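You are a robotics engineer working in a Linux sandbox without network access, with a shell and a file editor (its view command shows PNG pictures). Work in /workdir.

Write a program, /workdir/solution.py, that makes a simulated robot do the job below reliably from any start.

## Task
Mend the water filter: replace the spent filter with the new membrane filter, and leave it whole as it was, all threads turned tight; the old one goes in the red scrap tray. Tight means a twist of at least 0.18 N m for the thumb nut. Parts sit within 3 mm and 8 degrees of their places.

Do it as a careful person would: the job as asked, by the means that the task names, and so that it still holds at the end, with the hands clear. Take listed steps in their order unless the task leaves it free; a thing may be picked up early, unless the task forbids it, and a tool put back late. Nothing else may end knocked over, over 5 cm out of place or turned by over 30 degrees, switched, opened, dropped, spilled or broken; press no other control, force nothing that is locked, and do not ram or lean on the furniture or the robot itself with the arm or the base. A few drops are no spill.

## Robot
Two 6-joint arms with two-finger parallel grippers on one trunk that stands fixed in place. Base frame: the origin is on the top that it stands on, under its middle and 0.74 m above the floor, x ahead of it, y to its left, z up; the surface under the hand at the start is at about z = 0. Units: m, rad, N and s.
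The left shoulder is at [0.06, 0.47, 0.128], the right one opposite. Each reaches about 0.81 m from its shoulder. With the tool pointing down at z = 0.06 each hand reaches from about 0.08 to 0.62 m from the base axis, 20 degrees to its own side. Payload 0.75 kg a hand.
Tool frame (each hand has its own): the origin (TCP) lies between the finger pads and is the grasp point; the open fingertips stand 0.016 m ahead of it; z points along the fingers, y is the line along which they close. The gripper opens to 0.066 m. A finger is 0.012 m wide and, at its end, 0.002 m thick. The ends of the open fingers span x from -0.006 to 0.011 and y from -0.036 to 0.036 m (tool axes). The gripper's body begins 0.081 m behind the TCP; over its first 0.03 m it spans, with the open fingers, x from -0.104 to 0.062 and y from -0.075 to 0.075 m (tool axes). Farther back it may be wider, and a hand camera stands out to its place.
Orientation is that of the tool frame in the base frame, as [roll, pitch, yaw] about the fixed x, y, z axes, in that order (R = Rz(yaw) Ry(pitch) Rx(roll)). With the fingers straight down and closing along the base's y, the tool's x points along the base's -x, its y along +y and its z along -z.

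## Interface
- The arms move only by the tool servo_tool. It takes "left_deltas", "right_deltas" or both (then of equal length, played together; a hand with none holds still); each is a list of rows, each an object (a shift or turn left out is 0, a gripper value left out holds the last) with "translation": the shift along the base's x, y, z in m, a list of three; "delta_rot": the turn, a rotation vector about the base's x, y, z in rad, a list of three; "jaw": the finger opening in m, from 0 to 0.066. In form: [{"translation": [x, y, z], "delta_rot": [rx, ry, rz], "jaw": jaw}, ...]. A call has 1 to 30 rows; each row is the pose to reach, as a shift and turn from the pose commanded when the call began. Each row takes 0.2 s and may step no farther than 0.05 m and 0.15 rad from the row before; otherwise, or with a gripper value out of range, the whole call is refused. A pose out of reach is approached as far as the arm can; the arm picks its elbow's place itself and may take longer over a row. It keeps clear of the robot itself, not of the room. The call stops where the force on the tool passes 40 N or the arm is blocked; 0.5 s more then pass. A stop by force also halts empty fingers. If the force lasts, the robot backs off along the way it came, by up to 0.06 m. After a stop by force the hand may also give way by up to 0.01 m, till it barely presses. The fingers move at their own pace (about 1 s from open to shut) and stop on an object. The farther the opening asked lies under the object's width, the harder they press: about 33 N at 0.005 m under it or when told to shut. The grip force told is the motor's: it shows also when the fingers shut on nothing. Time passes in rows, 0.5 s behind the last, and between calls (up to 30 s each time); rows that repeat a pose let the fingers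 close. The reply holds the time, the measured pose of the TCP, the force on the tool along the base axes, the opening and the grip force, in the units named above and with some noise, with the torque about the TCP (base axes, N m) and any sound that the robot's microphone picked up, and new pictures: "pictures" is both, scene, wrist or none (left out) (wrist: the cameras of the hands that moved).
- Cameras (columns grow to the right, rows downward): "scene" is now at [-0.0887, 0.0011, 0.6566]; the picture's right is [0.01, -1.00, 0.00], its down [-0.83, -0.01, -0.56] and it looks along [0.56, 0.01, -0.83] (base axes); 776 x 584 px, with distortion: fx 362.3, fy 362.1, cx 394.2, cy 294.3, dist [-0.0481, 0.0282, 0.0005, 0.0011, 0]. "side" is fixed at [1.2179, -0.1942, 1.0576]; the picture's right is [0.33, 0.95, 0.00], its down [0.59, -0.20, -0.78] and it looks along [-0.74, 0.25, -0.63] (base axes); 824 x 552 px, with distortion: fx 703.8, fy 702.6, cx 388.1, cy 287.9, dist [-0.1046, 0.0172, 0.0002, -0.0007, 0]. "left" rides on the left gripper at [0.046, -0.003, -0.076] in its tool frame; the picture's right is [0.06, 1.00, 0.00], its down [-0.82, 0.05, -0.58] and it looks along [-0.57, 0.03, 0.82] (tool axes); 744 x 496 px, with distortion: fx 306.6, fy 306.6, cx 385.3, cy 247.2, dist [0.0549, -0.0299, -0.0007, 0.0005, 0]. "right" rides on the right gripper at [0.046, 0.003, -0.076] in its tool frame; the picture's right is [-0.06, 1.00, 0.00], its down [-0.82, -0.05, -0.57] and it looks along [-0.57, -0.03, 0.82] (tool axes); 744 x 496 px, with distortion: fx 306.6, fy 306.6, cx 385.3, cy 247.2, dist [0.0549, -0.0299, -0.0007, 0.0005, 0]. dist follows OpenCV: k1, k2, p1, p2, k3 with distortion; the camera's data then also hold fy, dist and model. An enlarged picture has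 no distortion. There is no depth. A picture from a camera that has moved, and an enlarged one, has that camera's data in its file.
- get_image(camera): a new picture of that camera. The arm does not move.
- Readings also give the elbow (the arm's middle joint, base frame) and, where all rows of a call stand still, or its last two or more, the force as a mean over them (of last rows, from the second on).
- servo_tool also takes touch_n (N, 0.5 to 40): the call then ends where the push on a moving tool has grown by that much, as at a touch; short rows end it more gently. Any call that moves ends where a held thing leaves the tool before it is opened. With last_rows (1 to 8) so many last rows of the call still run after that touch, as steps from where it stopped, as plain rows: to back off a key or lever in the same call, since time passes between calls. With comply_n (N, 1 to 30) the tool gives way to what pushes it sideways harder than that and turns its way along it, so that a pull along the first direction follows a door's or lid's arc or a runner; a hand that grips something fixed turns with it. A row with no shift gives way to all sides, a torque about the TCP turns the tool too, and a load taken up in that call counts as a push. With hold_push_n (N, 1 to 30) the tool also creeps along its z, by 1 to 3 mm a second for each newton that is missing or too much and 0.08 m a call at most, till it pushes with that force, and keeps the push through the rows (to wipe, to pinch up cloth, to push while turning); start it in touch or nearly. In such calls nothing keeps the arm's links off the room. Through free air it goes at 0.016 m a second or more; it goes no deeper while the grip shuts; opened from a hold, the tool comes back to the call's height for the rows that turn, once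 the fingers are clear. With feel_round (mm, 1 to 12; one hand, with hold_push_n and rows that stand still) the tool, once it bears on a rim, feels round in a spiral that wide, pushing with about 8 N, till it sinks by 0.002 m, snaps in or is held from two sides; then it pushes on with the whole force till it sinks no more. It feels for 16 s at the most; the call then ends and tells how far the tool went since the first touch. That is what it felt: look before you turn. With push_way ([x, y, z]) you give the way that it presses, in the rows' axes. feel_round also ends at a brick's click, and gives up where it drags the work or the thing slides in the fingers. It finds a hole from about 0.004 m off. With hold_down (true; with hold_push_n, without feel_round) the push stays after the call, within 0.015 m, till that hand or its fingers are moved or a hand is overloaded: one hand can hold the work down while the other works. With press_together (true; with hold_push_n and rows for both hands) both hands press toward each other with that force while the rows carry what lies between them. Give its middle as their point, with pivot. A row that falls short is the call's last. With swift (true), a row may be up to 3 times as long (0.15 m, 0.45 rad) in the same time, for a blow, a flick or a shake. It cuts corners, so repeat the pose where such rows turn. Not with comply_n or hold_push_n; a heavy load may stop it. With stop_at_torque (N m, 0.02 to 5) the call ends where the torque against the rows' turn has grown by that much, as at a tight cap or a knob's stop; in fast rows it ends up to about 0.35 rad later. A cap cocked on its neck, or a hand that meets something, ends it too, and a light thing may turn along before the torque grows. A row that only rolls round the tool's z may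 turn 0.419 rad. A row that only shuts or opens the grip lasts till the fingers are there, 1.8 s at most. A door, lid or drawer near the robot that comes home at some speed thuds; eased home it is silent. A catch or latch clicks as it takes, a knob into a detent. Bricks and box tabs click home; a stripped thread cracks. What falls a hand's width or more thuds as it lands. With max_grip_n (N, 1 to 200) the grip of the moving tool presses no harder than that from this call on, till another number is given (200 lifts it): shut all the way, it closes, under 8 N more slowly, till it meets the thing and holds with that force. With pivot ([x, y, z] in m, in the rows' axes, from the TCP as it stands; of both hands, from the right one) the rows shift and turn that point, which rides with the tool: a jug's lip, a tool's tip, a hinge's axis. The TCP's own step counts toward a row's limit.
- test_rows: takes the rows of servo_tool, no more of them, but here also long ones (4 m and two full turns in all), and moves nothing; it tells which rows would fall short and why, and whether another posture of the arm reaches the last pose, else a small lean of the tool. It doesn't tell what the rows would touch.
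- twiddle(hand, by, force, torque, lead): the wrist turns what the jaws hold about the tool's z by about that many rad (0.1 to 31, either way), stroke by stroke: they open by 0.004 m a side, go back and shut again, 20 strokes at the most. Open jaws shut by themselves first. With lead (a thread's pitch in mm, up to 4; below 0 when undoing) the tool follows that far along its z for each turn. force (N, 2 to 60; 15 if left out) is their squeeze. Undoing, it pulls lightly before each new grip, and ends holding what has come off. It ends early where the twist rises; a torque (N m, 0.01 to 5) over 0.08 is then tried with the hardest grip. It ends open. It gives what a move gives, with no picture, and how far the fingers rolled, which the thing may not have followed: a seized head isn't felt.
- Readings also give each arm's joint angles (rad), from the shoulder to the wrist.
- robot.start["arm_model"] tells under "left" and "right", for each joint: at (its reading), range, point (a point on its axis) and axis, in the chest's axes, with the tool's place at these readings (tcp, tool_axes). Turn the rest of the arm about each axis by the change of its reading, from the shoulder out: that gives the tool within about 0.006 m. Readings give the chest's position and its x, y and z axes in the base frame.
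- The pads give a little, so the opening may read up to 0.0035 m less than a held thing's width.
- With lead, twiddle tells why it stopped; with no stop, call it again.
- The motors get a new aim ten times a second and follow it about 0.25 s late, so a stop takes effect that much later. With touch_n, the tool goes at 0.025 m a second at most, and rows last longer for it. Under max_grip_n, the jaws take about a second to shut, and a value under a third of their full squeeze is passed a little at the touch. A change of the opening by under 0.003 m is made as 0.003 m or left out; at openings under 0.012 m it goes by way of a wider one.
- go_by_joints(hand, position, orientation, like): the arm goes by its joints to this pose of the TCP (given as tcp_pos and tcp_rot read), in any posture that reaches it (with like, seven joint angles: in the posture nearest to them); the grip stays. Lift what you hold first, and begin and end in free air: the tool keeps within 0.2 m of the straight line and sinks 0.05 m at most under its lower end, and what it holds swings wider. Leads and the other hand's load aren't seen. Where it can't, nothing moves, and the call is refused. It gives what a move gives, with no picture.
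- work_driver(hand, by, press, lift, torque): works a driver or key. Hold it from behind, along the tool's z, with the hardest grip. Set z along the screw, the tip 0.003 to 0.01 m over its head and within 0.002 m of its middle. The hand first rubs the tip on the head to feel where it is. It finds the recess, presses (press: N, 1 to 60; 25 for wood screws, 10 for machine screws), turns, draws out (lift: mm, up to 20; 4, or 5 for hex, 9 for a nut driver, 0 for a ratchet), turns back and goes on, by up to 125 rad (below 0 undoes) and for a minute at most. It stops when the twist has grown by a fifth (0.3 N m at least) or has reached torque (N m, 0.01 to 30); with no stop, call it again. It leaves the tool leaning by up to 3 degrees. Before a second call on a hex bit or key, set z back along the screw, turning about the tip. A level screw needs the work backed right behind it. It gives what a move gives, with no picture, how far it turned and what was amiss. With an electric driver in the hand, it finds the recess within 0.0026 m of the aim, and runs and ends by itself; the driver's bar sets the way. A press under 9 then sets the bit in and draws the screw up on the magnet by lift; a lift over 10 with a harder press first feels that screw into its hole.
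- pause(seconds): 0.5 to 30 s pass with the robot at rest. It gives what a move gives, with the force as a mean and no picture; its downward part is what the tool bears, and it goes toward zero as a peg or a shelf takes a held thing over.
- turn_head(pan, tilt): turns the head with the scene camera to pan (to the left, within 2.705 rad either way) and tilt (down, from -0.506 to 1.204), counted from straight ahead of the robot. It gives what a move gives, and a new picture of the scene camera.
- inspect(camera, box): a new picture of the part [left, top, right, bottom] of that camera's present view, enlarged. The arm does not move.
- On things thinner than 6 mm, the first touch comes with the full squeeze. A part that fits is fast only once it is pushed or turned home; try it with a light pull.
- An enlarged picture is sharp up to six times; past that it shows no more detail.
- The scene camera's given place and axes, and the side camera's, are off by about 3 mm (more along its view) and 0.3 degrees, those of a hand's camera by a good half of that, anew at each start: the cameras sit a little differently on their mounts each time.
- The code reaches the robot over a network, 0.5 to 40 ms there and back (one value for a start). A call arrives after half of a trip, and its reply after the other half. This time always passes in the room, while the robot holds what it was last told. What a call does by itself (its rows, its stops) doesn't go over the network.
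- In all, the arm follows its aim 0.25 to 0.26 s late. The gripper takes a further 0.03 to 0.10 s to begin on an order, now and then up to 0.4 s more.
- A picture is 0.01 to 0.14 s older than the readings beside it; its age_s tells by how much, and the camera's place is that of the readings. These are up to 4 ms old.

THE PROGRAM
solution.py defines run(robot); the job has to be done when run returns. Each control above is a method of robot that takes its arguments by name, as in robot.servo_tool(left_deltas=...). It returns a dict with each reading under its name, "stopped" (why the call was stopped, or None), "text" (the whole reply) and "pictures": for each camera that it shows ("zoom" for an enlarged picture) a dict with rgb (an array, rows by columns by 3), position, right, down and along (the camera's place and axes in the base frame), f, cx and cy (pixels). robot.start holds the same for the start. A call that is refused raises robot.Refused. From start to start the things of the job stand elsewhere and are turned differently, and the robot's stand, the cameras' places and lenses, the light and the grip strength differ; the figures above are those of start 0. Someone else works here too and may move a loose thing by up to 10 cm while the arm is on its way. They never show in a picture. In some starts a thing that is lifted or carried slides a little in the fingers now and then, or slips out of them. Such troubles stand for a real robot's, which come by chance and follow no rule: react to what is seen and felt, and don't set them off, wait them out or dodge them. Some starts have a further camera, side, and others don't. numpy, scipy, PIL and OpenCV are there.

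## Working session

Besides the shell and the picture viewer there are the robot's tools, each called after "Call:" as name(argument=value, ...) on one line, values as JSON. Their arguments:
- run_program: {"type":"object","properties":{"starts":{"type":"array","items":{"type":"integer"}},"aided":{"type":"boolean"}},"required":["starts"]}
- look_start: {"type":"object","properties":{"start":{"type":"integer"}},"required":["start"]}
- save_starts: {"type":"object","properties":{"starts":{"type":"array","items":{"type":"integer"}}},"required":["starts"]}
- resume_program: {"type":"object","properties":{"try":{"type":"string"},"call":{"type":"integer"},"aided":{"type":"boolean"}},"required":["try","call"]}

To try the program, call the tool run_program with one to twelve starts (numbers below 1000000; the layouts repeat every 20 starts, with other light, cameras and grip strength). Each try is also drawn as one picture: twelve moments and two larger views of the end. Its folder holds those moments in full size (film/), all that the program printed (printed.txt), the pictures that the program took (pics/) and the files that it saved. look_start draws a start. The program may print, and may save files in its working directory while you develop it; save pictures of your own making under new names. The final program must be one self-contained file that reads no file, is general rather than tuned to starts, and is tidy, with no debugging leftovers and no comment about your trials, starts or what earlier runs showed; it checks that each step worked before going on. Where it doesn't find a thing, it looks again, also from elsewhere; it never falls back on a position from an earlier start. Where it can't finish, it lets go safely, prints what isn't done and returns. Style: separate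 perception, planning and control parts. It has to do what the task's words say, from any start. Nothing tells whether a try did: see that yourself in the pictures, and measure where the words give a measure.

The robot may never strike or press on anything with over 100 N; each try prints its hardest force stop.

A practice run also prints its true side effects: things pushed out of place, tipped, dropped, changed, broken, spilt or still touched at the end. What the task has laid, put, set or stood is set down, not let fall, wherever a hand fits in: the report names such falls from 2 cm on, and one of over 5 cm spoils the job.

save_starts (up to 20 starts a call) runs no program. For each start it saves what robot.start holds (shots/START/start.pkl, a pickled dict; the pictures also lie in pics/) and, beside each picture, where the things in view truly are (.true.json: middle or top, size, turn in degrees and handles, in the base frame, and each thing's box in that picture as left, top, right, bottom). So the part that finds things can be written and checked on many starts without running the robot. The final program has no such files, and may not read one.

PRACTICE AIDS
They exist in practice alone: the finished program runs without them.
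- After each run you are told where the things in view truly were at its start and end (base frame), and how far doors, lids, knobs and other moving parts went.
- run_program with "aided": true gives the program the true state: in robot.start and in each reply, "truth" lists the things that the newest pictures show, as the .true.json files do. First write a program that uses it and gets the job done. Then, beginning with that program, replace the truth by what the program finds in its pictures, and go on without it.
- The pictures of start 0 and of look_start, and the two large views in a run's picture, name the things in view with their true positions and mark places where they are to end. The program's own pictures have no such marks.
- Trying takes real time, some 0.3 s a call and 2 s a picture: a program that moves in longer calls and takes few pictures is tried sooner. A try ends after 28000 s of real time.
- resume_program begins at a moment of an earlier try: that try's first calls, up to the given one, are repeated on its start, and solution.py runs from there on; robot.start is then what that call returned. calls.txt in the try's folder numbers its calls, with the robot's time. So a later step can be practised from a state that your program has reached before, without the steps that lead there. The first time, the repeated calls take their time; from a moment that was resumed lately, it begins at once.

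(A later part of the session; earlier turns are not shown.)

```bash
cd /workdir && cat src/d_scene.py src/f_plan.py
```

```text
# ======================================================================================
# Perception: the scene, with where each thing is believed to be
# ======================================================================================

FITTED, LOOSE, HELD, LOST = "fitted", "loose", "held", "lost"
STANDING = np.eye(4)
SIDES = {"left": 1, "right": -1}

# Where the pads take a part, above its underside, and how wide it is there
Grasp = collections.namedtuple("Grasp", "height width")


class Part(Body):
    """A thing that can move. 'seat' is its place in the rack's frame. 'rests' are the ways it
    can lie on a flat top, each with the turn after which it looks the same (0: any turn).
    'lay_by' is the spot, in the rack's frame, near which it is best put aside."""

    def __init__(self, name, solids, material, rests, seat=None, grasp=None, lay_by=None):
        super().__init__(name, solids)
        self.material, self.rests, self.seat, self.grasp, self.lay_by = material, rests, seat, grasp, lay_by
        self.state = LOST if seat is None else FITTED
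        self.points = self.skin()
        low, high = self.points.min(0), self.points.max(0)
        self.middle, self.size, self.top = (low + high) / 2, float(np.median(high - low)), high[2]
        self.round = rests[0][1] == 0

    @property
    def centre(self):
        return apply(self.place, self.middle)

    @property
    def tilt(self):
        return angle_between(self.place[:3, 2], EZ)

    def stand_in(self, place):
        """A twin of the part at a place where it is going to be."""
        twin = copy.copy(self)
        twin.place = place
        return twin

    def core(self, count=100):
        """Some points just under the surface where that has the part's own colour, and its normals there."""
        points = np.vstack([solid.skin() for solid in self.solids if solid.material == self.material])
        low, high = self.solids[0].label or (np.inf, np.inf)
        points = points[(points[:, 2] < low) | (points[:, 2] > high)]
        points = points[np.random.default_rng(0).permutation(len(points))[:count]]
        body = Body(self.name, self.solids)
        normals = unit(np.array([body.distance(points + MM * axis) - body.distance(points - MM * axis)
                                 for axis in np.eye(3)]).T)
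        return points - 2 * MM * normals, normals


def on_its_side(axis, height):
    return pose((0, 0, height), turn(axis * np.pi / 2))


def new_filter(name, colour, seat=None):
    rests = [(STANDING, 0), (on_its_side(EY, FILTER_RADIUS), 2 * np.pi)]
    return Part(name, filter_solids(colour), colour, rests, seat, Grasp(0.138, 2 * NIPPLE_RADIUS))


def level_freedom(members, position, shift, spin=0.0):
    return Freedom(members, pose(position), [shift, shift, 0, 0, 0, spin])


class Scene:
    def __init__(self):
        self.board = Body("board", board_solids())
        self.rack = Body("rack", rack_solids())
        self.tray = Part("scrap tray", tray_solids(), "red", [(STANDING, np.pi)])
        self.fresh = new_filter("new filter", FRESH)
        self.bar = Part("clamp bar", bar_solids(), "steel", [(STANDING, np.pi)], pose((0, 0, BAR_Z)),
                        Grasp(0.0105, BAR_SIZE[0]), (-0.12, -0.035, 0))
        self.studs, self.nuts, self.links = {}, {}, {}
        for side, sign in SIDES.items():
            self.studs[side] = Part(f"{side} stud", stud_solids(), "steel", [(STANDING, 0)],
                                    pose((0, sign * STUD_Y, BAR_Z)))
            self.nuts[side] = Part(f"{side} thumb nut", nut_solids(), "black",
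                                   [(STANDING, 0), (on_its_side(EY, NUT_RADIUS), np.pi)],
                                   pose((0, sign * STUD_Y, NUT_Z)), Grasp(0.0115, 2 * NUT_RADIUS),
                                   (0.03, sign * 0.41, 0))
            self.links[side] = Part(f"{side} pipe link", link_solids(), "white",
                                    [(STANDING, np.pi), (on_its_side(EY, 0.0125), 2 * np.pi)],
                                    pose((0, sign * PITCH, LINK_Z)), Grasp(0.018, 2 * PIPE_RADIUS),
                                    (-0.13, sign * 0.23 - 0.035, 0))
        self.stock(FITTED_COLOURS)
        self.rack_doubt = 3 * MM
        self.label_votes = np.zeros(180)

    def stock(self, colours):
        self.filters = [new_filter("spent filter" if colour == SPENT else f"{colour} filter", colour,
                                   pose((0, y, FOOT_Z))) for colour, y in zip(colours, SLOT_YS)]
        self.spent = self.filters[colours.index(SPENT)]
        self.fresh.seat = self.spent.seat
        self.parts = [self.tray, self.fresh, self.bar, *self.filters,
                      *self.studs.values(), *self.nuts.values(), *self.links.values()]
        self.put_rack(self.rack.place)

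    def put_rack(self, place):
        self.rack.place = place.copy()
        for part in self.assembly()[1:]:
            part.place = self.seat_of(part)

    def seat_of(self, part):
        return self.rack.place @ part.seat

    def assembly(self):
        return [self.rack] + [part for part in self.parts if part.state == FITTED]

    def bodies(self, without=()):
        things = [self.board, self.rack] + [part for part in self.parts if part.state != LOST]
        return [thing for thing in things if thing not in without]

    def loose(self):
        return [part for part in self.parts if part.state == LOOSE]

    def ring(self):
        return Body("ring", self.board.solids[-1:], self.board.place)

    def in_slots(self):
        """The filters that are in the rack, from left to right."""
        return [self.fresh if part is self.spent and self.fresh.state == FITTED else part for part in self.filters]

    def mat_margin(self, points):
        """How far points lie inside the mat's edge."""
        return np.min(MAT_SIZE / 2 - np.abs(apply(inverse(self.board.place), points)[..., :2]), axis=-1)

    def rack_freedom(self, doubt):
        return level_freedom(self.assembly(), self.rack.place[:3, 3], doubt, doubt / STUD_Y)

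    def survey(self, view):
        """Finds the board and the rack in a picture of the whole table, and tells whether it did."""
        cells = grid(np.arange(0.0, 0.8, 0.004), np.arange(-0.7, 0.7, 0.004), [MAT_TOP]).reshape(350, 200, 3)
        pixels = view.pixels_of(cells)
        blue = (likeness(colour_features(view.colours(pixels)), MATERIAL["mat"]) > 0.1) & view.contains(pixels)
        blue = cv2.morphologyEx(blue.astype(np.uint8), cv2.MORPH_OPEN, np.ones((4, 4)))
        count, labels, sizes, _ = cv2.connectedComponentsWithStats(cv2.dilate(blue, np.ones((5, 5))))
        if count < 2:
            return False
        patch = cells[(labels == 1 + np.argmax(sizes[1:, -1])) & (blue > 0)]
        (x, y), _, angle = cv2.minAreaRect(patch[:, :2].astype(np.float32))
        self.board.place = upright((x, y, 0), wrapped(4 * angle * DEG) / 4)
        camera = Freedom([view], view.place, [3 * MM] * 3 + [0.3 * DEG] * 3)
        fit([(view, [self.board])], [camera, level_freedom([self.board], (x, y, 0), 0.02, 0.05)], (24, 12, 6))
        self.put_rack(self.board.place)
        for doubt, reaches in ((0.03, (24, 12, 6)), (0.005, (6, 3))):
            freedoms = [camera, level_freedom([self.board], (x, y, 0), 0.005, 0.02), self.rack_freedom(doubt)]
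            outlines = fit([(view, self.bodies())], freedoms, reaches)
            self.stock(self.colours_in_rack(view))
        return agreement(outlines, [self.board])[0] > 0.35 and agreement(outlines, self.assembly())[0] > 0.5

    def register(self, view):
        """Corrects the place of a fixed camera by what it shows of the board and the rack."""
        fit([(view, self.bodies())], [Freedom([view], view.place, [3 * MM] * 3 + [0.3 * DEG] * 3)], (12, 6, 3))

    def colours_in_rack(self, view):
        angle, z = grid(np.arange(24) * np.pi / 12, [0.024, 0.030, 0.106, 0.112]).T
        ring = np.c_[FILTER_RADIUS * np.cos(angle), FILTER_RADIUS * np.sin(angle), z]
        suits = []
        for part in self.filters:
            features, shown = shown_colours(view, self.bodies(), apply(part.place, ring))
            suits.append([likeness(features[shown], MATERIAL[colour]).sum() for colour in FITTED_COLOURS])
        return [FITTED_COLOURS[index] for index in linear_sum_assignment(suits, maximize=True)[1]]

    def candidates(self, evidence, part, around, reach, count=5):
        """Resting places of a part, within reach of a point, at which its colour shows; best first."""
        step = max(min(part.size / 5, 0.012), reach / 45)
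        span = np.arange(-reach, reach + step, step)
        spots = grid(around[0] + span, around[1] + span, [0.0])
        spots[:, 2] = MAT_TOP * (self.mat_margin(spots) > 0)
        found = []
        points, normals = part.core()
        for rest, period in part.rests:
            for yaw in np.arange(0, max(period, 0.1), 15 * DEG):
                place = upright((0, 0, 0), yaw) @ rest
                place = shifted(place, -apply(place, part.middle) * (1, 1, 0))
                score = evidence.score(spots[:, None] + apply(place, points), normals @ place[:3, :3].T, part.size)
                for _ in range(3):
                    best = np.argmax(score)
                    found.append((score[best], shifted(place, spots[best]), spots[best], id(rest)))
                    score[norm(spots - spots[best]) < part.size] = -1
        chosen = []
        for trial in sorted(found, key=lambda trial: -trial[0]):
            if trial[0] > 0.04 and all(norm(trial[2] - c[2]) > part.size or trial[3] != c[3] for c in chosen):
                chosen.append(trial)
        return [trial[1] for trial in chosen[:count]]

    def find(self, view, part, around, reach, screens=()):
        """Searches a picture for a loose part, and tells whether it is there."""
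        others = self.bodies([part]) + list(screens)
        best, before = (0.0, None), part.place
        for place in self.candidates(Evidence(view, others, part.material), part, around, reach):
            part.place = place
            scale = view.focal[0] / norm(part.centre - view.place[:3, 3])
            for doubt in (0.012, 0.006):
                freedom = level_freedom([part], part.centre, doubt, 12 * doubt)
                sweep(view, others + [part], freedom, min(2.5 * doubt * scale, 50), [part])
            share, count = agreement(fit([(view, others + [part])], [freedom], (6, 3), [part]), [part])
            if share > 0.45 and count >= 10 and share * count ** 0.3 > best[0]:
                best = (share * count ** 0.3, part.place)
        part.place, part.state = (before, part.state) if best[1] is None else (best[1], LOOSE)
        return best[1] is not None

    def read_label(self, view, screens=()):
        """Adds what a picture shows of the new filter's label, and turns the filter's frame so that
        the label faces its -x. Tells how uncertain that turn still is."""
        angles = np.arange(180) * 2 * DEG
        z, angle = grid(np.linspace(*LABEL_HEIGHTS, 9)[1:-1], angles).T
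        out = np.c_[np.cos(angle), np.sin(angle), 0 * z]
        points = apply(self.fresh.place, out * FILTER_RADIUS + np.outer(z, EZ))
        features, shown = shown_colours(view, self.bodies() + list(screens), points)
        eye = apply(inverse(self.fresh.place), view.place[:3, 3]) * (1, 1, 0)
        facing = np.clip(np.sum(unit(eye - out * FILTER_RADIUS) * out, axis=1) - 0.3, 0, 0.5)
        yellow = np.clip((features[:, 0] - features[:, 1] - 0.25) / 0.3, 0, 1)
        self.label_votes += np.mean(((1 - 2 * yellow) * facing * shown).reshape(180, -1), axis=1)
        label = np.where(np.abs(wrapped(angles - np.pi)) < LABEL_HALF_ANGLE, 1.0, -1.0)
        scores = np.array([np.roll(label, shift) @ self.label_votes for shift in range(180)])
        best = int(np.argmax(scores))
        self.fresh.place = self.fresh.place @ upright((0, 0, 0), angles[best])
        self.label_votes = np.roll(self.label_votes, -best)
        return float(np.abs(wrapped(angles[scores > scores[best] - 0.6] - angles[best])).max())



# ======================================================================================
# Planning: grips, free ways, and places to put parts down
# ======================================================================================

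PAD = np.array([0.0025, 0.0, 0.009])
FINGER_ROOM = 0.016
HOVER = 0.045
TRAVEL_SPEED, TRAVEL_ROOM = 0.13, 0.015


def keep_outs(scene):
    """The robot's own mast and shoulders, and whatever stands beyond the board."""
    robot = [Round([(0.062, 0), (0.062, 0.04)], "hidden", pose((0.02, 0, 0)), False),
             Round([(0.04, 0), (0.04, 0.8)], "hidden", pose((0.015, 0, 0)), False)]
    robot += [Round([(0.10, 0), (0.10, 0.2)], "hidden", pose((0.06, 0.47 * sign, 0)), False) for sign in (-1, 1)]
    beyond = block(0.6, 1.6, 0, 0.28, "hidden", (MAT_SIZE[0] / 2 + 0.32, 0), False)
    return [Body("robot", robot), Body("beyond the board", [beyond], scene.board.place)]


def across(first, second, height):
    """The upright frame midway between two points, with its y along the line to the first."""
    middle, line = (first + second) / 2, first - second
    return upright((*middle[:2], height), np.arctan2(-line[0], line[1]))


class Planner:
    def __init__(self, scene, arm):
        self.scene, self.arm = scene, arm
        self.rack_points = scene.rack.skin()

    def load(self, opening, part=None, hold=None):
        """What moves with the tool, as bodies in the tool's frame."""
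        bodies = [Body("hand", gripper_solids() + finger_bulk(opening))]
        return bodies + ([Body(part.name, part.solids, hold)] if part else [])

    def clearance(self, tools, load, without=(), ground=True, also=()):
        """The least distance from the load to anything else, for each pose of the tool."""
        things = [part for part in self.scene.parts if part.state in (FITTED, LOOSE) and part not in without]
        things += also
        points = np.vstack([apply(self.scene.rack.place, self.rack_points)]
                           + [apply(part.place, part.points) for part in things])
        corners = np.vstack([apply(body.place, body.skin(0.04)) for body in load])
        walls = keep_outs(self.scene) + [self.scene.board] * ground
        least = []
        for tool in tools:
            near = apply(inverse(tool), points[norm(points - tool[:3, 3]) < 0.25])
            least.append(min([body.distance(near).min(initial=1.0) for body in load]
                             + [wall.distance(apply(tool, corners)).min() for wall in walls]))
        return np.array(least)

    def reaches(self, tool, lift):
        return all(self.arm.chain.posture(raised(tool, height)) is not None for height in (lift, 0))

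    def within_reach(self, tool):
        """The pose, drawn towards the shoulder as far as is needed to reach it."""
        inwards = unit((self.arm.chain.points[BASE] - tool[:3, 3]) * (1, 1, 0))
        nearer = (shifted(tool, inwards * distance) for distance in np.arange(0, 0.12, 0.015))
        return next((trial for trial in nearer if self.arm.chain.posture(trial) is not None), tool)

    def grip(self, part, places, heading, lift=HOVER, leans=range(0, 45, 5)):
        """The tool's pose in the part's frame that serves at all these places. It leans as little as
        it can, and at the last place its camera looks as nearly along the heading as it can."""
        turns = np.arange(0, 360, 15) if part.round else (90, 270)
        options = [(abs(lean) + 3 * (lean < 0) + 0.2 * abs(wrapped(yaw_of(places[-1]) + way * DEG - heading)) / DEG,
                    way * DEG, lean * DEG) for way in turns for lean in {*leans, *(-np.array(leans))}]
        load = self.load(part.grasp.width + FINGER_ROOM)
        for _, way, lean in sorted(options):
            grip = pose(EZ * part.grasp.height, pointing_down(way) @ turn(-EY * lean)) @ pose(-PAD)
            tools = [place @ grip for place in places]
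            if all(self.reaches(tool, lift) for tool in tools) and self.roomy(tools, load, part):
                return grip
        raise Trouble(f"the {self.arm.side} hand has no grip on the {part.name}")

    def roomy(self, tools, load, part):
        """Whether the gripper's body has room at these poses, and the fingers just above them."""
        body = [Body("gripper", gripper_solids())]
        return (self.clearance(tools, body).min() > 0.008
                and self.clearance([raised(tool, 0.008) for tool in tools], load, [part], False).min() > 0.002)

    def route(self, goal, load, without=()):
        """Joint angles that take the load to the goal: straight, over the top, or in front of the rack."""
        start = self.arm.pose
        room = min(TRAVEL_ROOM, 0.75 * self.clearance([start, goal], load, without).min())
        options = [[goal]]
        for rise in (-1.0, 0.0, 0.03, 0.06, 0.10, 0.15, 0.20):
            height = max(start[2, 3], goal[2, 3]) + rise
            high = [self.within_reach(raised(tool, max(height - tool[2, 3], 0))) for tool in (start, goal)]
            options += [[high[0], goal], [high[1], goal], high + [goal]]
            for lane in self.scene.rack.place[0, 3] - np.array([0.072, 0.10, 0.13]):
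                ahead = [shifted(tool, EX * min(lane - tool[0, 3], 0)) for tool in high]
                options += [[high[0], *ahead, high[1], goal], [high[0], ahead[0], high[1], goal],
                            [high[0], ahead[1], high[1], goal]]
        known = {}
        length = lambda stops: sum(0.03 * (step > MM) + step for step in
                                   norm(np.diff([tool[:3, 3] for tool in [start] + stops], axis=0)))
        for stops in sorted(options, key=length):
            path = [(start, self.arm.joints)]
            for stop in stops:
                if stop is not goal and norm(difference(stop, path[-1][0])) < MM:
                    continue
                key = (path[-1][0].round(5).tobytes(), stop.round(5).tobytes())
                if key not in known:
                    line = self.arm.path_to(stop, TRAVEL_SPEED, path[-1])
                    clear = line and self.clearance([tool for tool, _ in line], load, without).min() >= room
                    known[key] = line if clear else None
                if known[key] is None:
                    break
                path += known[key] + known[key][-1:] * (stop is not goal)
            else:
                return [joints for _, joints in path[1:]]
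        raise Trouble(f"the {self.arm.side} hand has no free way to {goal[:3, 3].round(3)}")

    def parking(self, part, grip, taken=()):
        """A free place for a part where this grip can set it down; 'taken' are things yet to be put down."""
        scene = self.scene
        liked = apply(scene.rack.place, part.lay_by)
        others = [scene.rack, scene.ring(), *taken, *scene.loose(), *keep_outs(scene)]
        outline = part.points[::max(len(part.points) // 60, 1)]
        options = []
        for x, y, spin in grid(np.arange(-0.24, 0.12, 0.01), np.arange(-0.45, 0.46, 0.01),
                               [0] if part is scene.bar else [0, -np.pi / 2, np.pi / 2]):
            place = scene.board.place @ upright((x, y, 0), spin)
            margins = scene.mat_margin(apply(place, outline))
            if margins.min() > 0.006 or margins.max() < -0.025:
                place[2, 3] = MAT_TOP * (margins.min() > 0)
                hard_to_see = margins.min() < 0 and part.material != "black"
                options.append((norm(place[:2, 3] - liked[:2]) + 0.01 * abs(spin) + 0.4 * hard_to_see, len(options), place))
        load = self.load(part.grasp.width + FINGER_ROOM)
        for _, _, place in sorted(options):
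            points, tool = apply(place, outline), place @ grip
            if (all(thing.distance(points).min() > 0.018 for thing in others) and self.reaches(tool, 2 * HOVER)
                    and self.clearance([tool], load, ground=False, also=taken)[0] > 0.014):
                return place
        raise Trouble(f"there is no room to put the {part.name} down")
```

```bash
cd /workdir && cat src/e_arm.py
```

```text
# ======================================================================================
# Control: the soft arms. Their readings are corrected by what the hand cameras show
# ======================================================================================

JOINTS = [0, 1, 3, 4, 5, 6]
BASE, SHOULDER, ELBOW, FOREARM, WRIST, ROLL = range(6)
STIFFNESS = np.array([45.0, 125.0, 225.0, 10.0, 37.0, 10.0])
LEAST_ELBOW, LEAST_WRIST, ROLL_RANGE = 0.3, 0.35, 2.9
WIDE_OPEN, FULL_GRIP = 0.066, 200.0
ROW_TIME, MOST_ROWS = 0.2, 30


class Trouble(Exception):
    """A step that did not work."""


class Chain:
    """The joints of one arm, with what is wrong in them: joint zeros, link lengths and a local rest."""

    SPREAD = np.r_[[3 * DEG] * 6, [5 * MM] * 3, [1.5 * MM] * 9, [0.7 * MM] * 3, [0.15 * DEG] * 3]
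    LOCAL = slice(18, 24)

    def __init__(self, model, chest, sign):
        self.sign = sign
        self.zero = np.array(model["at"])[JOINTS]
        self.limits = np.array(model["range"])[JOINTS]
        self.points = apply(chest, np.array(model["point"])[JOINTS])
        self.axes = unit(np.array(model["axis"])[JOINTS]) @ chest[:3, :3].T
        self.tool = chest @ pose(model["tcp"], Rotation.from_matrix(np.array(model["tool_axes"]).T).as_matrix())
        self.errors = np.zeros(len(self.SPREAD))
        self.cover = np.diag(self.SPREAD ** 2)

    def forward(self, joints, true=True):
        """The tool's pose, and how it changes with each error (the first six: with each joint)."""
        errors = self.errors if true else np.zeros_like(self.errors)
        rotation, shift = np.eye(3), errors[6:9].copy()
        points, axes, links = [], [], [rotation]
        for number, angle in enumerate(joints + errors[:6] - self.zero):
            points.append(rotation @ self.points[number] + shift)
            axes.append(rotation @ self.axes[number])
            rotation = rotation @ turn(self.axes[number] * angle)
            shift = points[-1] - rotation @ self.points[number]
            if number in (1, 2, 5):
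                shift = shift + rotation @ errors[6 + 3 * len(links):9 + 3 * len(links)]
                links.append(rotation)
        tool = pose(shift, rotation) @ self.tool
        axes = np.array(axes)
        slopes = np.hstack([np.vstack([np.cross(axes, tool[:3, 3] - points).T, axes.T]),
                            np.vstack([np.hstack(links), np.zeros((3, 12))]), np.eye(6)])
        return nudged(tool, errors[self.LOCAL]), slopes

    def solve(self, goal, joints, true=True):
        """The joint angles near the given ones that put the tool at the goal, or None."""
        for _ in range(25):
            tool, slopes = self.forward(joints, true)
            miss, slopes = difference(goal, tool), slopes[:, :6]
            if norm(miss) < 2e-6:
                return joints
            step = np.linalg.solve(slopes.T @ slopes + 1e-6 * np.eye(6), slopes.T @ miss)
            joints = joints + step * min(1.0, 0.35 / np.abs(step).max())
        return None

    def posture(self, goal, near=None):
        """Comfortable joint angles for a goal, or None."""
        if near is None:
            azimuth = np.arctan2(*(goal[:3, 3] - self.points[BASE])[1::-1])
            near = np.array([-self.sign * azimuth, 0.3, 1.1, 0, 1.5, self.sign * wrapped(heading_of(goal) - azimuth)])
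        joints = self.solve(goal, near)
        if joints is None or joints[ELBOW] < LEAST_ELBOW or joints[WRIST] < LEAST_WRIST:
            return None
        return joints if np.all(np.abs(joints - self.limits.mean(axis=1)) < np.ptp(self.limits, axis=1) / 2 - 0.05) else None

    def line(self, start, joints, goal, count):
        """Poses and joint angles along a straight line, eased in and out; None if out of reach."""
        last = self.posture(goal, joints if norm(difference(goal, start)[3:]) < 0.5 else None)
        last = self.posture(goal) if last is None else last
        if last is None:
            return None
        spin = self.sign * (last[ROLL] - joints[ROLL] - last[BASE] + joints[BASE])
        spin += wrapped(yaw_of(goal[:3, :3] @ start[:3, :3].T) - spin)
        tip = turn_vector(turn(-EZ * spin) @ goal[:3, :3] @ start[:3, :3].T)
        path = []
        for share in np.sin(np.linspace(0, np.pi / 2, count + 1)[1:]) ** 2:
            tool = pose(start[:3, 3] + share * (goal - start)[:3, 3],
                        turn(EZ * spin * share) @ turn(tip * share) @ start[:3, :3])
            found = self.solve(tool, path[-1][1] if path else joints)
            if found is None or np.any((found < self.limits[:, 0]) | (found > self.limits[:, 1])):
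                return None
            path.append((tool, found))
        return path

    def travel(self, joints_moved):
        """The local rest is forgotten as the arm leaves the place where it was seen."""
        keep = np.ones(len(self.errors))
        keep[self.LOCAL] = np.exp(-0.03 - 1.5 * norm(joints_moved[:5]) - 0.4 * abs(joints_moved[5]))
        self.errors = self.errors * keep
        self.cover = self.cover * np.outer(keep, keep) + np.diag((1 - keep ** 2) * self.SPREAD ** 2)

    def doubt(self, joints):
        """How far the tool may be from where it is believed: metres and radians."""
        slopes = self.forward(joints)[1]
        variance = np.diag(slopes @ self.cover @ slopes.T)
        return np.sqrt(variance[:3].max()), np.sqrt(variance[3:].max())

    def learn(self, joints, seen, cover):
        """Takes in that the tool was seen at this pose (an iterated Kalman step)."""
        before = self.errors
        for _ in range(3):
            tool, slopes = self.forward(joints)
            gain = self.cover @ slopes.T @ np.linalg.inv(slopes @ self.cover @ slopes.T + cover)
            self.errors = before + gain @ (difference(seen, tool) + slopes @ (self.errors - before))
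        self.cover = self.cover - gain @ slopes @ self.cover
        self.cover = (self.cover + self.cover.T) / 2


class Lag:
    """How far the joints stay behind their aims: by a sag under load, and by friction against their way."""

    SAG = np.array([0, 0.049, 0.018, 0, 0, 0])
    FRICTION = np.array([2.5, 18.5, 5.5, 1.5, 3.3, 3.0]) * 1e-3
    SCATTER = np.array([1.5, 2.0, 3.0, 2.2, 2.3, 2.4]) * 1e-3
    DRIFT = np.array([0.1, 1.0, 0.5, 0.5, 0.5, 0.2]) * 1e-3

    def __init__(self):
        self.bias, self.friction = np.zeros(6), self.FRICTION.copy()
        self.cover = np.array([np.diag([4 * drift, 0.25 * friction]) ** 2
                               for drift, friction in zip(self.DRIFT, self.FRICTION)])

    @staticmethod
    def loaded(slopes):
        """The shoulder's friction grows with its lever."""
        return np.r_[1, 0.11 + abs(slopes[2, SHOULDER]) / 0.47, 1, 1, 1, 1]

    def expected(self, slopes, way):
        return self.SAG * slopes[2, :6] + self.bias + self.friction * self.loaded(slopes) * way

    def new_load(self):
        self.cover[:, 0, 0] += (5 * self.DRIFT) ** 2

    def learn(self, slopes, way, surprise):
        """Takes in by how much the joints that moved stayed further behind than expected."""
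        for joint in np.flatnonzero((way != 0) & (np.abs(surprise) < 0.03)):
            cover = self.cover[joint] + np.diag([self.DRIFT[joint], 0.03 * self.FRICTION[joint]]) ** 2
            row = np.array([1, (way * self.loaded(slopes))[joint]])
            gain = cover @ row / (row @ cover @ row + self.SCATTER[joint] ** 2)
            self.bias[joint] += gain[0] * surprise[joint]
            self.friction[joint] = max(self.friction[joint] + gain[1] * surprise[joint], 0)
            self.cover[joint] = cover - np.outer(gain, row @ cover)


class Arm:
    """Moves one hand. Poses are true ones; the joints' lag and wanted forces are fed forward."""

    def __init__(self, robot, side):
        self.robot, self.side = robot, side
        self.sign = 1 if side == "left" else -1
        chest = pose(robot.start["chest position"], np.array(robot.start["chest axes"]).T)
        self.chain = Chain(robot.start["arm_model"][side], chest, self.sign)
        self.lag = Lag()
        self.joints = np.array(robot.start[f"{side}_joint angles"])[JOINTS]
        self.read(robot.start)
        self.aim = self.joints.copy()
        self.told_mount = inverse(self.told(self.joints)) @ View(robot.start["pictures"][side]).told

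    @property
    def pose(self):
        return self.chain.forward(self.joints)[0]

    def told(self, joints):
        return self.chain.forward(joints, true=False)[0]

    def read(self, reply):
        value = lambda name: np.array(reply[f"{self.side}_{name}"], float)
        told = pose(value("tcp_pos"), Rotation.from_euler("xyz", value("tcp_rot")).as_matrix())
        joints = self.blend(told, value("joint angles")[JOINTS])
        self.chain.travel(joints - self.joints)
        self.joints = joints
        self.force, self.torque = value("force"), value("torque")
        self.width = float(value("grip_width"))
        self.stopped = reply.get("stopped")
        self.heard = str(reply.get("heard") or "")
        if self.stopped:
            self.aim = self.joints.copy()

    def blend(self, told, joints):
        """The joint angles that suit both the told pose and the coarser told angles."""
        tool, slopes = self.chain.forward(joints, true=False)
        weights = np.r_[1, 1, 1, 0.15, 0.15, 0.15]
        slopes = slopes[:, :6] * weights[:, None]
        miss = difference(told, tool) * weights
        return joints + np.linalg.solve(slopes.T @ slopes + 0.05 ** 2 * np.eye(6), slopes.T @ miss)

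    def picture(self):
        return View(self.robot.get_image(camera=self.side)["pictures"][self.side])

    def aim_for(self, joints, way=0.0):
        return joints + self.lag.expected(self.chain.forward(joints)[1], way)

    def anchor(self):
        """Gives the motors a known aim, from which all later rows count. The hand must be in free air."""
        aim = self.aim_for(self.joints)
        told = self.told(aim)
        self.read(self.robot.go_by_joints(hand=self.side, position=told[:3, 3].tolist(),
                                          orientation=Rotation.from_matrix(told[:3, :3]).as_euler("xyz").tolist()))
        self.aim = self.aim if self.stopped else aim

    def play(self, aims, jaw=None, **options):
        """Sends joint aims to the motors as rows of tool poses, in steps that the rows allow."""
        steps = []
        for last, aim in zip([self.aim] + aims, aims):
            step = difference(self.told(aim), self.told(last))
            if np.abs(aim - last)[:ROLL].max() < 1e-9:
                count = abs(aim - last)[ROLL] / 0.41
            else:
                count = max(norm(step[:3]) / 0.045, norm(step[3:]) / 0.135, abs(aim - last)[ROLL] / 0.2)
            count = max(int(np.ceil(count)), 1)
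            steps += [last + (aim - last) * (k + 1) / count for k in range(count)]
        for batch in np.array_split(steps, -(-len(steps) // MOST_ROWS)):
            base = self.told(self.aim)
            rows = [difference(self.told(aim), base) for aim in batch]
            rows = [{"translation": row[:3].tolist(), "delta_rot": row[3:].tolist()} for row in rows]
            if jaw is not None:
                rows[0]["jaw"] = float(np.clip(jaw, 0, WIDE_OPEN))
            reply = self.robot.servo_tool(**{f"{self.side}_deltas": rows}, **options)
            self.aim = batch[-1]
            self.read(reply)
            if self.stopped:
                return

    def follow(self, path, jaw=None, free=True, insist=0.0):
        """Runs through joint angles; each aim leads by the friction of the joints that move.
        A joint that has not yielded to its present lead keeps up to 'insist' more of it."""
        aims, reached, way = [], self.joints, np.zeros(6)
        for joints in path:
            moving = np.abs(joints - reached) > 6e-4
            way = np.where(moving, np.sign(joints - reached), way)
            reached = np.where(moving, joints, reached)
            more = np.clip(way * (self.aim - self.aim_for(self.joints, way)), 0, insist) if insist else 0
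            aims.append(self.aim_for(reached, way) + way * more)
        before = self.joints
        self.play(aims + aims[-1:], jaw)
        if free and not self.stopped:
            slopes = self.chain.forward(self.joints)[1]
            surprise = self.aim - self.joints - self.lag.expected(slopes, way)
            self.lag.learn(slopes, way * (np.abs(self.joints - before) > 2e-3), surprise)

    def path_to(self, goal, speed, start=None):
        """Poses and joint angles, one for each row, along a straight line from (pose, joints) to the goal."""
        tool, joints = start or (self.pose, self.joints)
        last = self.chain.posture(goal)
        swing = max(norm(difference(goal, tool)[3:]), 0 if last is None else abs(last - joints)[ROLL])
        count = int(np.ceil(max(norm((goal - tool)[:3, 3]) / (speed * ROW_TIME), swing / 0.1, 1)))
        return self.chain.line(tool, joints, goal, count + (count > 1))

    def move(self, goal, speed=0.05, jaw=None, free=True):
        path = self.path_to(goal, speed)
        if path is None:
            raise Trouble(f"the {self.side} hand cannot reach {goal[:3, 3].round(3)}")
        self.follow([joints for _, joints in path], jaw, free)

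    def miss(self, goal, point, tolerance):
        """How far a point of the tool and its axes are from the goal, in tolerances, and the slopes of that."""
        tool, slopes = self.chain.forward(self.joints)
        slopes = slopes[:, :6].copy()
        slopes[:3] += np.cross(slopes[3:].T, tool[:3, :3] @ point).T
        return difference(goal @ pose(point), tool @ pose(point)) / tolerance, slopes / tolerance[:, None]

    def settle(self, goal, point, tolerance, tries=5):
        """Small corrections, by as few joints as will do, till a point of the tool is where the goal has it.
        Tells whether it already was."""
        for attempt in range(tries):
            miss, slopes = self.miss(goal, point, tolerance)
            if max(norm(miss[:2]), abs(miss[2]), norm(miss[3:5]), abs(miss[5])) < 1:
                return attempt == 0
            choices = []
            for used in itertools.product((0, 1), repeat=6):
                columns = slopes * used
                step = np.linalg.solve(columns.T @ columns + np.eye(6) / 0.05 ** 2, columns.T @ miss)
                scatter = np.sum((columns * Lag.SCATTER) ** 2)
                choices.append((norm(miss - columns @ step) ** 2 + 0.5 * scatter + 1e3 * (not any(used)), step))
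            self.follow([self.joints + min(choices, key=lambda choice: choice[0])[1]], insist=0.008 * (attempt > 0))
        return False

    def pushing(self, force):
        """The aim at which the tool pushes with this force. The shoulder drives and the other joints brace."""
        strain = self.chain.forward(self.joints)[1][:3, :6].T @ force / STIFFNESS
        return self.aim_for(self.joints, np.eye(6)[SHOULDER] * np.sign(strain)) + strain

    def push(self, force, rows=2):
        """Builds up a force. Where nothing resists, the tool moves on by about 2 mm for each newton."""
        start, aim = self.pushing(force * 1e-3), self.pushing(force)
        self.play([start + (aim - start) * (k + 1) / rows for k in range(rows)] + [aim])

    def grip(self, width, squeeze=FULL_GRIP):
        """Takes the strain off the joints and moves the fingers."""
        rest = self.aim_for(self.joints)
        if np.abs(rest - self.aim).max() > 2e-3:
            self.play([rest])
        self.play([self.aim], width, max_grip_n=squeeze)

    def roll(self, angle, force=np.zeros(3), **options):
        """Turns the last joint alone to this angle, while the tool pushes with a force."""
        start = self.pushing(force)
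        self.play([start, np.r_[start[:ROLL], angle]], **options)


def pointing_down(heading):
    """A tool rotation with the fingers straight down. At heading 0 the hand's camera looks ahead."""
    return turn(EZ * heading) @ np.diag([-1.0, 1.0, -1.0])


def heading_of(tool):
    return float(np.arctan2(-tool[0, 1], tool[1, 1]))
```

```bash
cd /workdir && cat src/g_hand.py src/z_dev.py
```

```text
# ======================================================================================
# Control: a hand that sees. It looks, takes, carries, lines up and lets go
# ======================================================================================

def tolerance(aside, height, tilt, spin):
    return np.array([aside * MM, aside * MM, height * MM, tilt * DEG, tilt * DEG, spin * DEG])


ROUGH, FINE = tolerance(2.0, 2.5, 1.5, 2.0), tolerance(0.8, 1.3, 1.0, 1.0)
SEEN_COVER = np.diag([0.05 * MM] * 3 + [0.03 * DEG] * 3) ** 2


class Missing(Trouble):
    """A part is not where it was thought to be."""

    def __init__(self, part, how):
        super().__init__(f"the {part.name} {how}")
        self.part = part


class Hand:
    def __init__(self, robot, side, scene):
        self.side, self.scene = side, scene
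        self.arm = Arm(robot, side)
        self.planner = Planner(scene, self.arm)
        self.mount = self.arm.told_mount
        self.held, self.hold = None, None
        self.view, self.fingers, self.outlines = None, None, []

    def calibrate(self):
        """Finds how the camera sits on the hand from its picture of the open fingers."""
        view = self.arm.picture()
        view.place = self.arm.told_mount.copy()
        fingers = Body("fingers", finger_solids(self.arm.width, traced=True))
        freedom = Freedom([view], view.place, [2 * MM, 2 * MM, 3 * MM] + [0.2 * DEG] * 3)
        if agreement(fit([(view, [fingers])], [freedom], (16, 8, 4, 2)), [fingers])[0] > 0.5:
            self.mount = view.place
        self.locate(view)

    def look(self, *parts):
        """Takes a picture, and corrects the hand's place, the held part's and these parts' by it."""
        return self.locate(self.arm.picture(), parts)

    def locate(self, view, parts=()):
        scene, chain = self.scene, self.arm.chain
        self.view, self.fingers = view, Body("fingers", finger_solids(self.arm.width))
        riders = [view, self.fingers] + [self.held] * (self.held is not None)
        bodies = scene.bodies() + [self.fingers]
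        fixed = [body for body in bodies if body not in riders]
        before = [body.place for body in fixed]
        shift, spin = chain.doubt(self.arm.joints)
        for search in (1.0, 3.0):
            self.ride(self.arm.pose)
            if spin * search > 0.8 * DEG:
                coarse_turn(view, bodies, 3 * spin * search)
                self.ride(view.place @ inverse(self.mount))
            freedoms = [Freedom(riders, self.fingers.place, np.repeat([shift, spin], 3) * search),
                        scene.rack_freedom(scene.rack_doubt * search)]
            freedoms += [self.freedom_of(part, part in parts) for part in scene.parts
                         if part.state == LOOSE or part is self.held or part in parts]
            self.outlines = fit([(view, bodies)], freedoms, (24, 12, 6, 3) if shift * search > 2 * MM else (12, 6, 3))
            share, count = agreement(self.outlines, fixed)
            if share > 0.5 and count > 50:
                chain.learn(self.arm.joints, self.fingers.place, SEEN_COVER)
                self.hold = self.held and inverse(self.fingers.place) @ self.held.place
                scene.rack_doubt = 0.5 * MM
                return True
            for body, place in zip(fixed, before):
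                body.place = place
        self.ride(self.arm.pose)
        free = [self.freedom_of(part, True) for part in scene.parts if part is self.held or part in parts]
        self.outlines = fit([(view, bodies)], free, (24, 12, 6, 3)) if free else []
        self.hold = self.held and inverse(self.fingers.place) @ self.held.place
        return False

    def ride(self, tool):
        """Puts all that moves with the hand where it is at this pose of the tool."""
        self.fingers.place, self.view.place = tool, tool @ self.mount
        if self.held:
            self.held.place = tool @ self.hold

    def freedom_of(self, part, wanted):
        if part is self.held:
            tool = self.fingers.place
            return Freedom([part], tool @ pose(PAD), [1.0 * MM, 0.5 * MM, 1.0 * MM, 1 * DEG, 2 * DEG, 1 * DEG])
        if part.state == LOOSE:
            doubt = 4 * MM if wanted else 0.5 * MM
            return level_freedom([part], part.centre, doubt, 0 if part.round else 12 * doubt)
        if part in self.scene.in_slots():
            return Freedom([part], part.place, [0.5 * MM, 0.5 * MM, 0, 0.2 * DEG, 0.2 * DEG, 0])
        climb = 0 if part in self.scene.studs.values() else 1 * MM
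        return Freedom([part], part.place, [0.5 * MM, 0.5 * MM, climb, 0, 0, 0 if part.round else 0.3 * DEG])

    def sees(self, part):
        share, count = agreement(self.outlines, [part])
        return share > 0.4 and count >= 12

    def where(self):
        """The place of the held part."""
        self.held.place = self.arm.pose @ self.hold
        return self.held.place

    def go(self, goal, jaw=None):
        """Travels to a pose of the tool, clear of everything."""
        load = self.planner.load(max(self.arm.width, jaw or 0), self.held, self.hold)
        self.arm.follow(self.planner.route(goal, load), jaw)
        self.check()
        if self.arm.stopped:
            raise Trouble(f"the {self.side} arm was stopped: {self.arm.stopped}")

    def rest(self):
        goal = pose((0.24, 0.37 * self.arm.sign, 0.30), pointing_down(0))
        if norm((goal - self.arm.pose)[:3, 3]) > 0.03:
            self.go(goal)

    def check(self):
        """Makes sure that the held part is still between the fingers."""
        part = self.held
        if part and abs(self.arm.width - part.grasp.width + 0.003) > 0.006:
            self.where()
            self.held, self.hold, part.state = None, None, LOST
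            raise Missing(part, "is not in the fingers")

    def steer(self, goal, point, within, *parts):
        """Looks and corrects till a point of the tool is where goal() has it; goal() uses the last look."""
        for _ in range(4):
            self.look(*parts)
            miss = np.abs(self.arm.miss(goal(), point, within)[0]).max()
            if miss > 8:
                self.arm.move(goal())
            else:
                self.arm.settle(goal(), point, within)
                self.check()
                if miss < 5:
                    return

    def surround(self, part, grip):
        """Brings the open fingers down on both sides of a part."""
        goal = lambda height: raised(part.place @ grip, height)
        above = part.top - part.grasp.height + 0.011
        self.go(goal(HOVER), part.grasp.width + FINGER_ROOM)
        self.look(part)
        if not self.sees(part):
            raise Missing(part, "is not seen in its place")
        self.arm.move(goal(above), 0.08)
        self.steer(lambda: goal(above), PAD, ROUGH, part)
        if not self.sees(part):
            raise Missing(part, "is not seen under the fingers")
        self.arm.move(goal(0))
        self.arm.settle(goal(0), PAD, FINE)

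    def close_on(self, part, squeeze=FULL_GRIP):
        self.arm.grip(0, squeeze)
        self.arm.lag.new_load()
        hold = inverse(self.arm.pose) @ part.place
        self.held, self.hold = part, shifted(hold, -EY * apply(hold, EZ * part.grasp.height)[1])
        part.state = HELD
        self.check()

    def take(self, part, grip):
        self.surround(part, grip)
        self.close_on(part)

    def lift(self, height, free=True):
        self.arm.move(raised(self.arm.pose, height), free=free)
        self.check()

    def open(self, state):
        part = self.held
        self.where()
        self.arm.grip(part.grasp.width + FINGER_ROOM)
        self.arm.lag.new_load()
        self.held, self.hold, part.state = None, None, state

    def retreat(self):
        """Draws the open fingers up and away, as far as the arm reaches."""
        tool = self.arm.pose
        for goal in (raised(tool, HOVER), tool @ pose(-EZ * HOVER), raised(tool, HOVER / 2)):
            if self.arm.path_to(goal, 0.08):
                return self.arm.move(goal, 0.08)

    def carry(self, place):
        self.go(place @ inverse(self.hold))

    def line_up(self, place, point, within, *parts):
        """Brings a point of the held part to where place() has it."""
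        self.steer(lambda: place() @ inverse(self.hold), apply(self.hold, point), within, *parts)

    def press(self, force, farthest=0.012):
        """Pushes the held part on till something stops it, and tells how far it went."""
        start = before = self.where()[:3, 3]
        for _ in range(12):
            self.arm.push(force)
            self.check()
            step, way = (self.where()[:3, 3] - np.array([before, start])) @ unit(force)
            before = self.where()[:3, 3]
            if step < 0.3 * MM * norm(force) or way > farthest:
                break
        return way

    def set_down(self, place):
        """Sets the held part on a flat top, lets go, and sees where it stands."""
        part = self.held
        self.carry(raised(place, HOVER))
        self.look()
        self.arm.move(raised(place, 0.004) @ inverse(self.hold))
        self.line_up(lambda: raised(place, 0.004), np.zeros(3), ROUGH)
        self.press(-3 * EZ)
        self.open(LOOSE)
        part.place = upright((*part.place[:2, 3], place[2, 3]), yaw_of(part.place))
        self.retreat()
        self.look(part)


import pickle, time, os, glob, traceback
def fmt(v,k=1e3): return '['+' '.join('%.1f'%(x*k) for x in np.ravel(v))+']'
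def fpose(e): return fmt(e[:3])+fmt(e[3:],1/DEG)
class Rec:
    def __init__(s, robot):
        s._r=robot; s.start=robot.start; s.Refused=robot.Refused; s.n=0; s.tag=''; s.t0=time.time(); s.clock=robot.start['clock']; s.truth=None
        s._keep('start',{},robot.start)
    def _keep(s,name,kw,r):
        q={k:v for k,v in r.items() if k!='pictures'}
        q['pictures']={c:{k:(v if k!='rgb' else cv2.imencode('.png',v)[1]) for k,v in p.items()} for c,p in (r.get('pictures') or {}).items()}
        with open('log.pkl','ab') as f: pickle.dump((s.n,s.tag,name,kw,q),f)
        s.last=r; s.clock=r.get('clock',s.clock)
        if r.get('pictures'): s.truth=r.get('truth')
    def __getattr__(s,name):
        def call(**kw):
            r=getattr(s._r,name)(**kw); s.n+=1
            s._keep(name,kw,r)
            if r.get('stopped') or r.get('heard'): T('     !!',name,r.get('stopped'),r.get('heard'))
            return r
        return call
REC=None; JOB=None
def T(*a):
    with open('trace.txt','a') as f: print('#%d t%.0f'%(REC.n,REC.clock),*a,file=f)
def state(job):
    S=job.scene
    d=dict(colours=[p.material for p in S.filters],board=S.board.place,rack=S.rack.place,parts={p.name:(p.place,p.state) for p in S.parts},
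           scene={k:v for k,v in vars(S).items() if isinstance(v,(float,int,np.ndarray))},room=[b.place for b in job.bar_room],
           job={k:v for k,v in vars(job).items() if isinstance(v,(float,int,np.ndarray,set))})
    for side,h in job.hands.items():
        plain=lambda o:{k:v for k,v in vars(o).items() if isinstance(v,(float,np.ndarray))}
        d[side]=dict(hand=plain(h),held=h.held and h.held.name,arm=plain(h.arm),chain=plain(h.arm.chain),lag=plain(h.arm.lag))
    return d
def restore(job,d):
    S=job.scene; S.stock(d['colours']); S.board.place=d['board']; S.rack.place=d['rack']; vars(S).update(d['scene']); vars(job).update(d.get('job',{}))
    for p in S.parts: p.place,p.state=d['parts'][p.name]
    job.bar_room=[S.bar.stand_in(p) for p in d['room']]
    for side,h in job.hands.items():
        e=d[side]; h.hold=None; vars(h).update(e['hand']); h.held=([p for p in S.parts if p.name==e['held']]+[None])[0]
        vars(h.arm).update(e['arm']); vars(h.arm.chain).update(e['chain']); vars(h.arm.lag).update(e['lag'])
TRUE={'spent filter':'spent filter','new filter':'new membrane filter','clamp bar':'clamp bar','scrap tray':'red scrap tray','white filter':'sediment filter','blue filter':'carbon filter','green filter':'polishing filter'}
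def vs_truth(part):
    name=TRUE.get(part.name) or part.name.split(' ',1)[1]
    tr=[t for t in REC.truth or [] if t['name']==name]; rk=[t for t in REC.truth or [] if t['name']=='blue kit board']
    if not tr or not rk: return part.name+':-'
    c=part.centre-np.r_[JOB.scene.board.place[:2,3]-rk[0]['centre'][:2],0]
    t=min(tr,key=lambda t:norm(np.array(t['centre'])-c))
    return '%s err%s z%.1f tilt %.1f/%s'%(part.name,fmt(c-t['centre']),part.place[2,3]*1e3,part.tilt/DEG,t['tilt'])+('' if part.round and 'filter' not in name else ' yaw %.1f/%.0f'%(yaw_of(part.place)/DEG,t['yaw']+90))
def hook(cls,name,after):
    f=getattr(cls,name)
    def g(s,*a,**k):
        arm=s.arm if hasattr(s,'arm') else s
        pre=arm.pose if hasattr(arm,'pose') else None
        if name=='locate':
            with open('looks.pkl','ab') as fh: pickle.dump((REC.n,s.side,[p.name for p in (a[1] if len(a)>1 else ())],state(JOB)),fh)
        r=f(s,*a,**k); after(s,a,k,r,pre); return r
    setattr(cls,name,g)
def a_locate(h,a,k,r,pre):
    S=h.scene; parts=list(a[1] if len(a)>1 else ())+[h.held]*(h.held is not None)
    T(h.side[0],'look',r,'%.2f/%d'%agreement(h.outlines,[b for b in S.bodies() if b is not h.held]),'corr',fpose(difference(h.arm.pose,pre)),'|',*['%s %.2f/%d;'%(vs_truth(p),*agreement(h.outlines,[p])) for p in parts],
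      *(['hold',fpose(difference(h.hold,h.hold0))] if h.held and getattr(h,'hold0',None) is not None else []))
def rel(arm): return fmt(arm.pose[:3,3]-JOB.scene.rack.place[:3,3])
def install():
    hook(Hand,'locate',a_locate)
    hook(Arm,'move',lambda s,a,k,r,p:T(s.side[0],'move',rel(s),'miss',fpose(difference(a[0],s.pose))))
    hook(Arm,'settle',lambda s,a,k,r,p:T(s.side[0],'settle',fpose(difference(a[0]@pose(a[1]),p@pose(a[1]))),'->',fpose(difference(a[0]@pose(a[1]),s.pose@pose(a[1])))))
    hook(Arm,'push',lambda s,a,k,r,p:T(s.side[0],'push',a[0][2],'moved',fpose(difference(s.pose,p)),rel(s),'F',s.force,'w',s.width))
    hook(Arm,'grip',lambda s,a,k,r,p:T(s.side[0],'grip',a,'moved',fpose(difference(s.pose,p)),'w',s.width))
    hook(Arm,'roll',lambda s,a,k,r,p:T(s.side[0],'roll %.2f'%a[0],'at %.3f'%s.joints[5],'moved',fmt((s.pose-p)[:3,3]),rel(s),'Tz',s.torque[2],'w',s.width))
    hook(Hand,'go',lambda s,a,k,r,p:T(s.side[0],'go',rel(s.arm),'miss',fpose(difference(a[0],s.arm.pose)),'q',s.arm.joints.round(2),'lean %.0f'%(angle_between(-s.arm.pose[:3,2],EZ)/DEG)))
    hook(Hand,'close_on',lambda s,a,k,r,p:setattr(s,'hold0',s.hold))
def dev_run(robot,until=99):
    global REC,JOB
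    REC=Rec(robot); install(); first=0
    number=int(os.getcwd().split('start')[-1].split('_')[0]); os.makedirs('/workdir/ck',exist_ok=True)
    if robot.start['clock']>0.5:
        cks=[pickle.load(open(f,'rb')) for f in glob.glob(f'/workdir/ck/{number}_*.ck')]
        key=lambda c:abs(c['clock']-robot.start['clock'])+1e3*norm(np.array(c['at'])-np.r_[robot.start['left_tcp_pos'],robot.start['right_tcp_pos']])
        ck=min(cks,key=key); print('resume',ck['step'],ck['n'],key(ck))
        REC.start=pickle.load(open(f'/workdir/ck/{number}.start','rb')); JOB=Job(REC); restore(JOB,ck['state']); first=ck['step']; REC.n=ck['n']
    else:
        pickle.dump(dict(robot.start),open(f'/workdir/ck/{number}.start','wb')); JOB=Job(REC)
    for k,(text,step,args) in list(enumerate(JOB.steps()))[first:until]:
        T('=====',k,text)
        try: step(*args)
        except Exception as e:
            T(traceback.format_exc()); print('FAILED',k,text,repr(e)); break
        r=REC.pause(seconds=0.5)
        pickle.dump(dict(step=k+1,n=REC.n,clock=r['clock'],at=np.r_[r['left_tcp_pos'],r['right_tcp_pos']],state=state(JOB)),open(f'/workdir/ck/{number}_{os.path.basename(os.getcwd())[:3]}_{k+1}.ck','wb'))
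        T('checkpoint',k+1)
    print('calls',REC.n,'clock',REC.clock,'real %.0f'%(time.time()-REC.t0))
```

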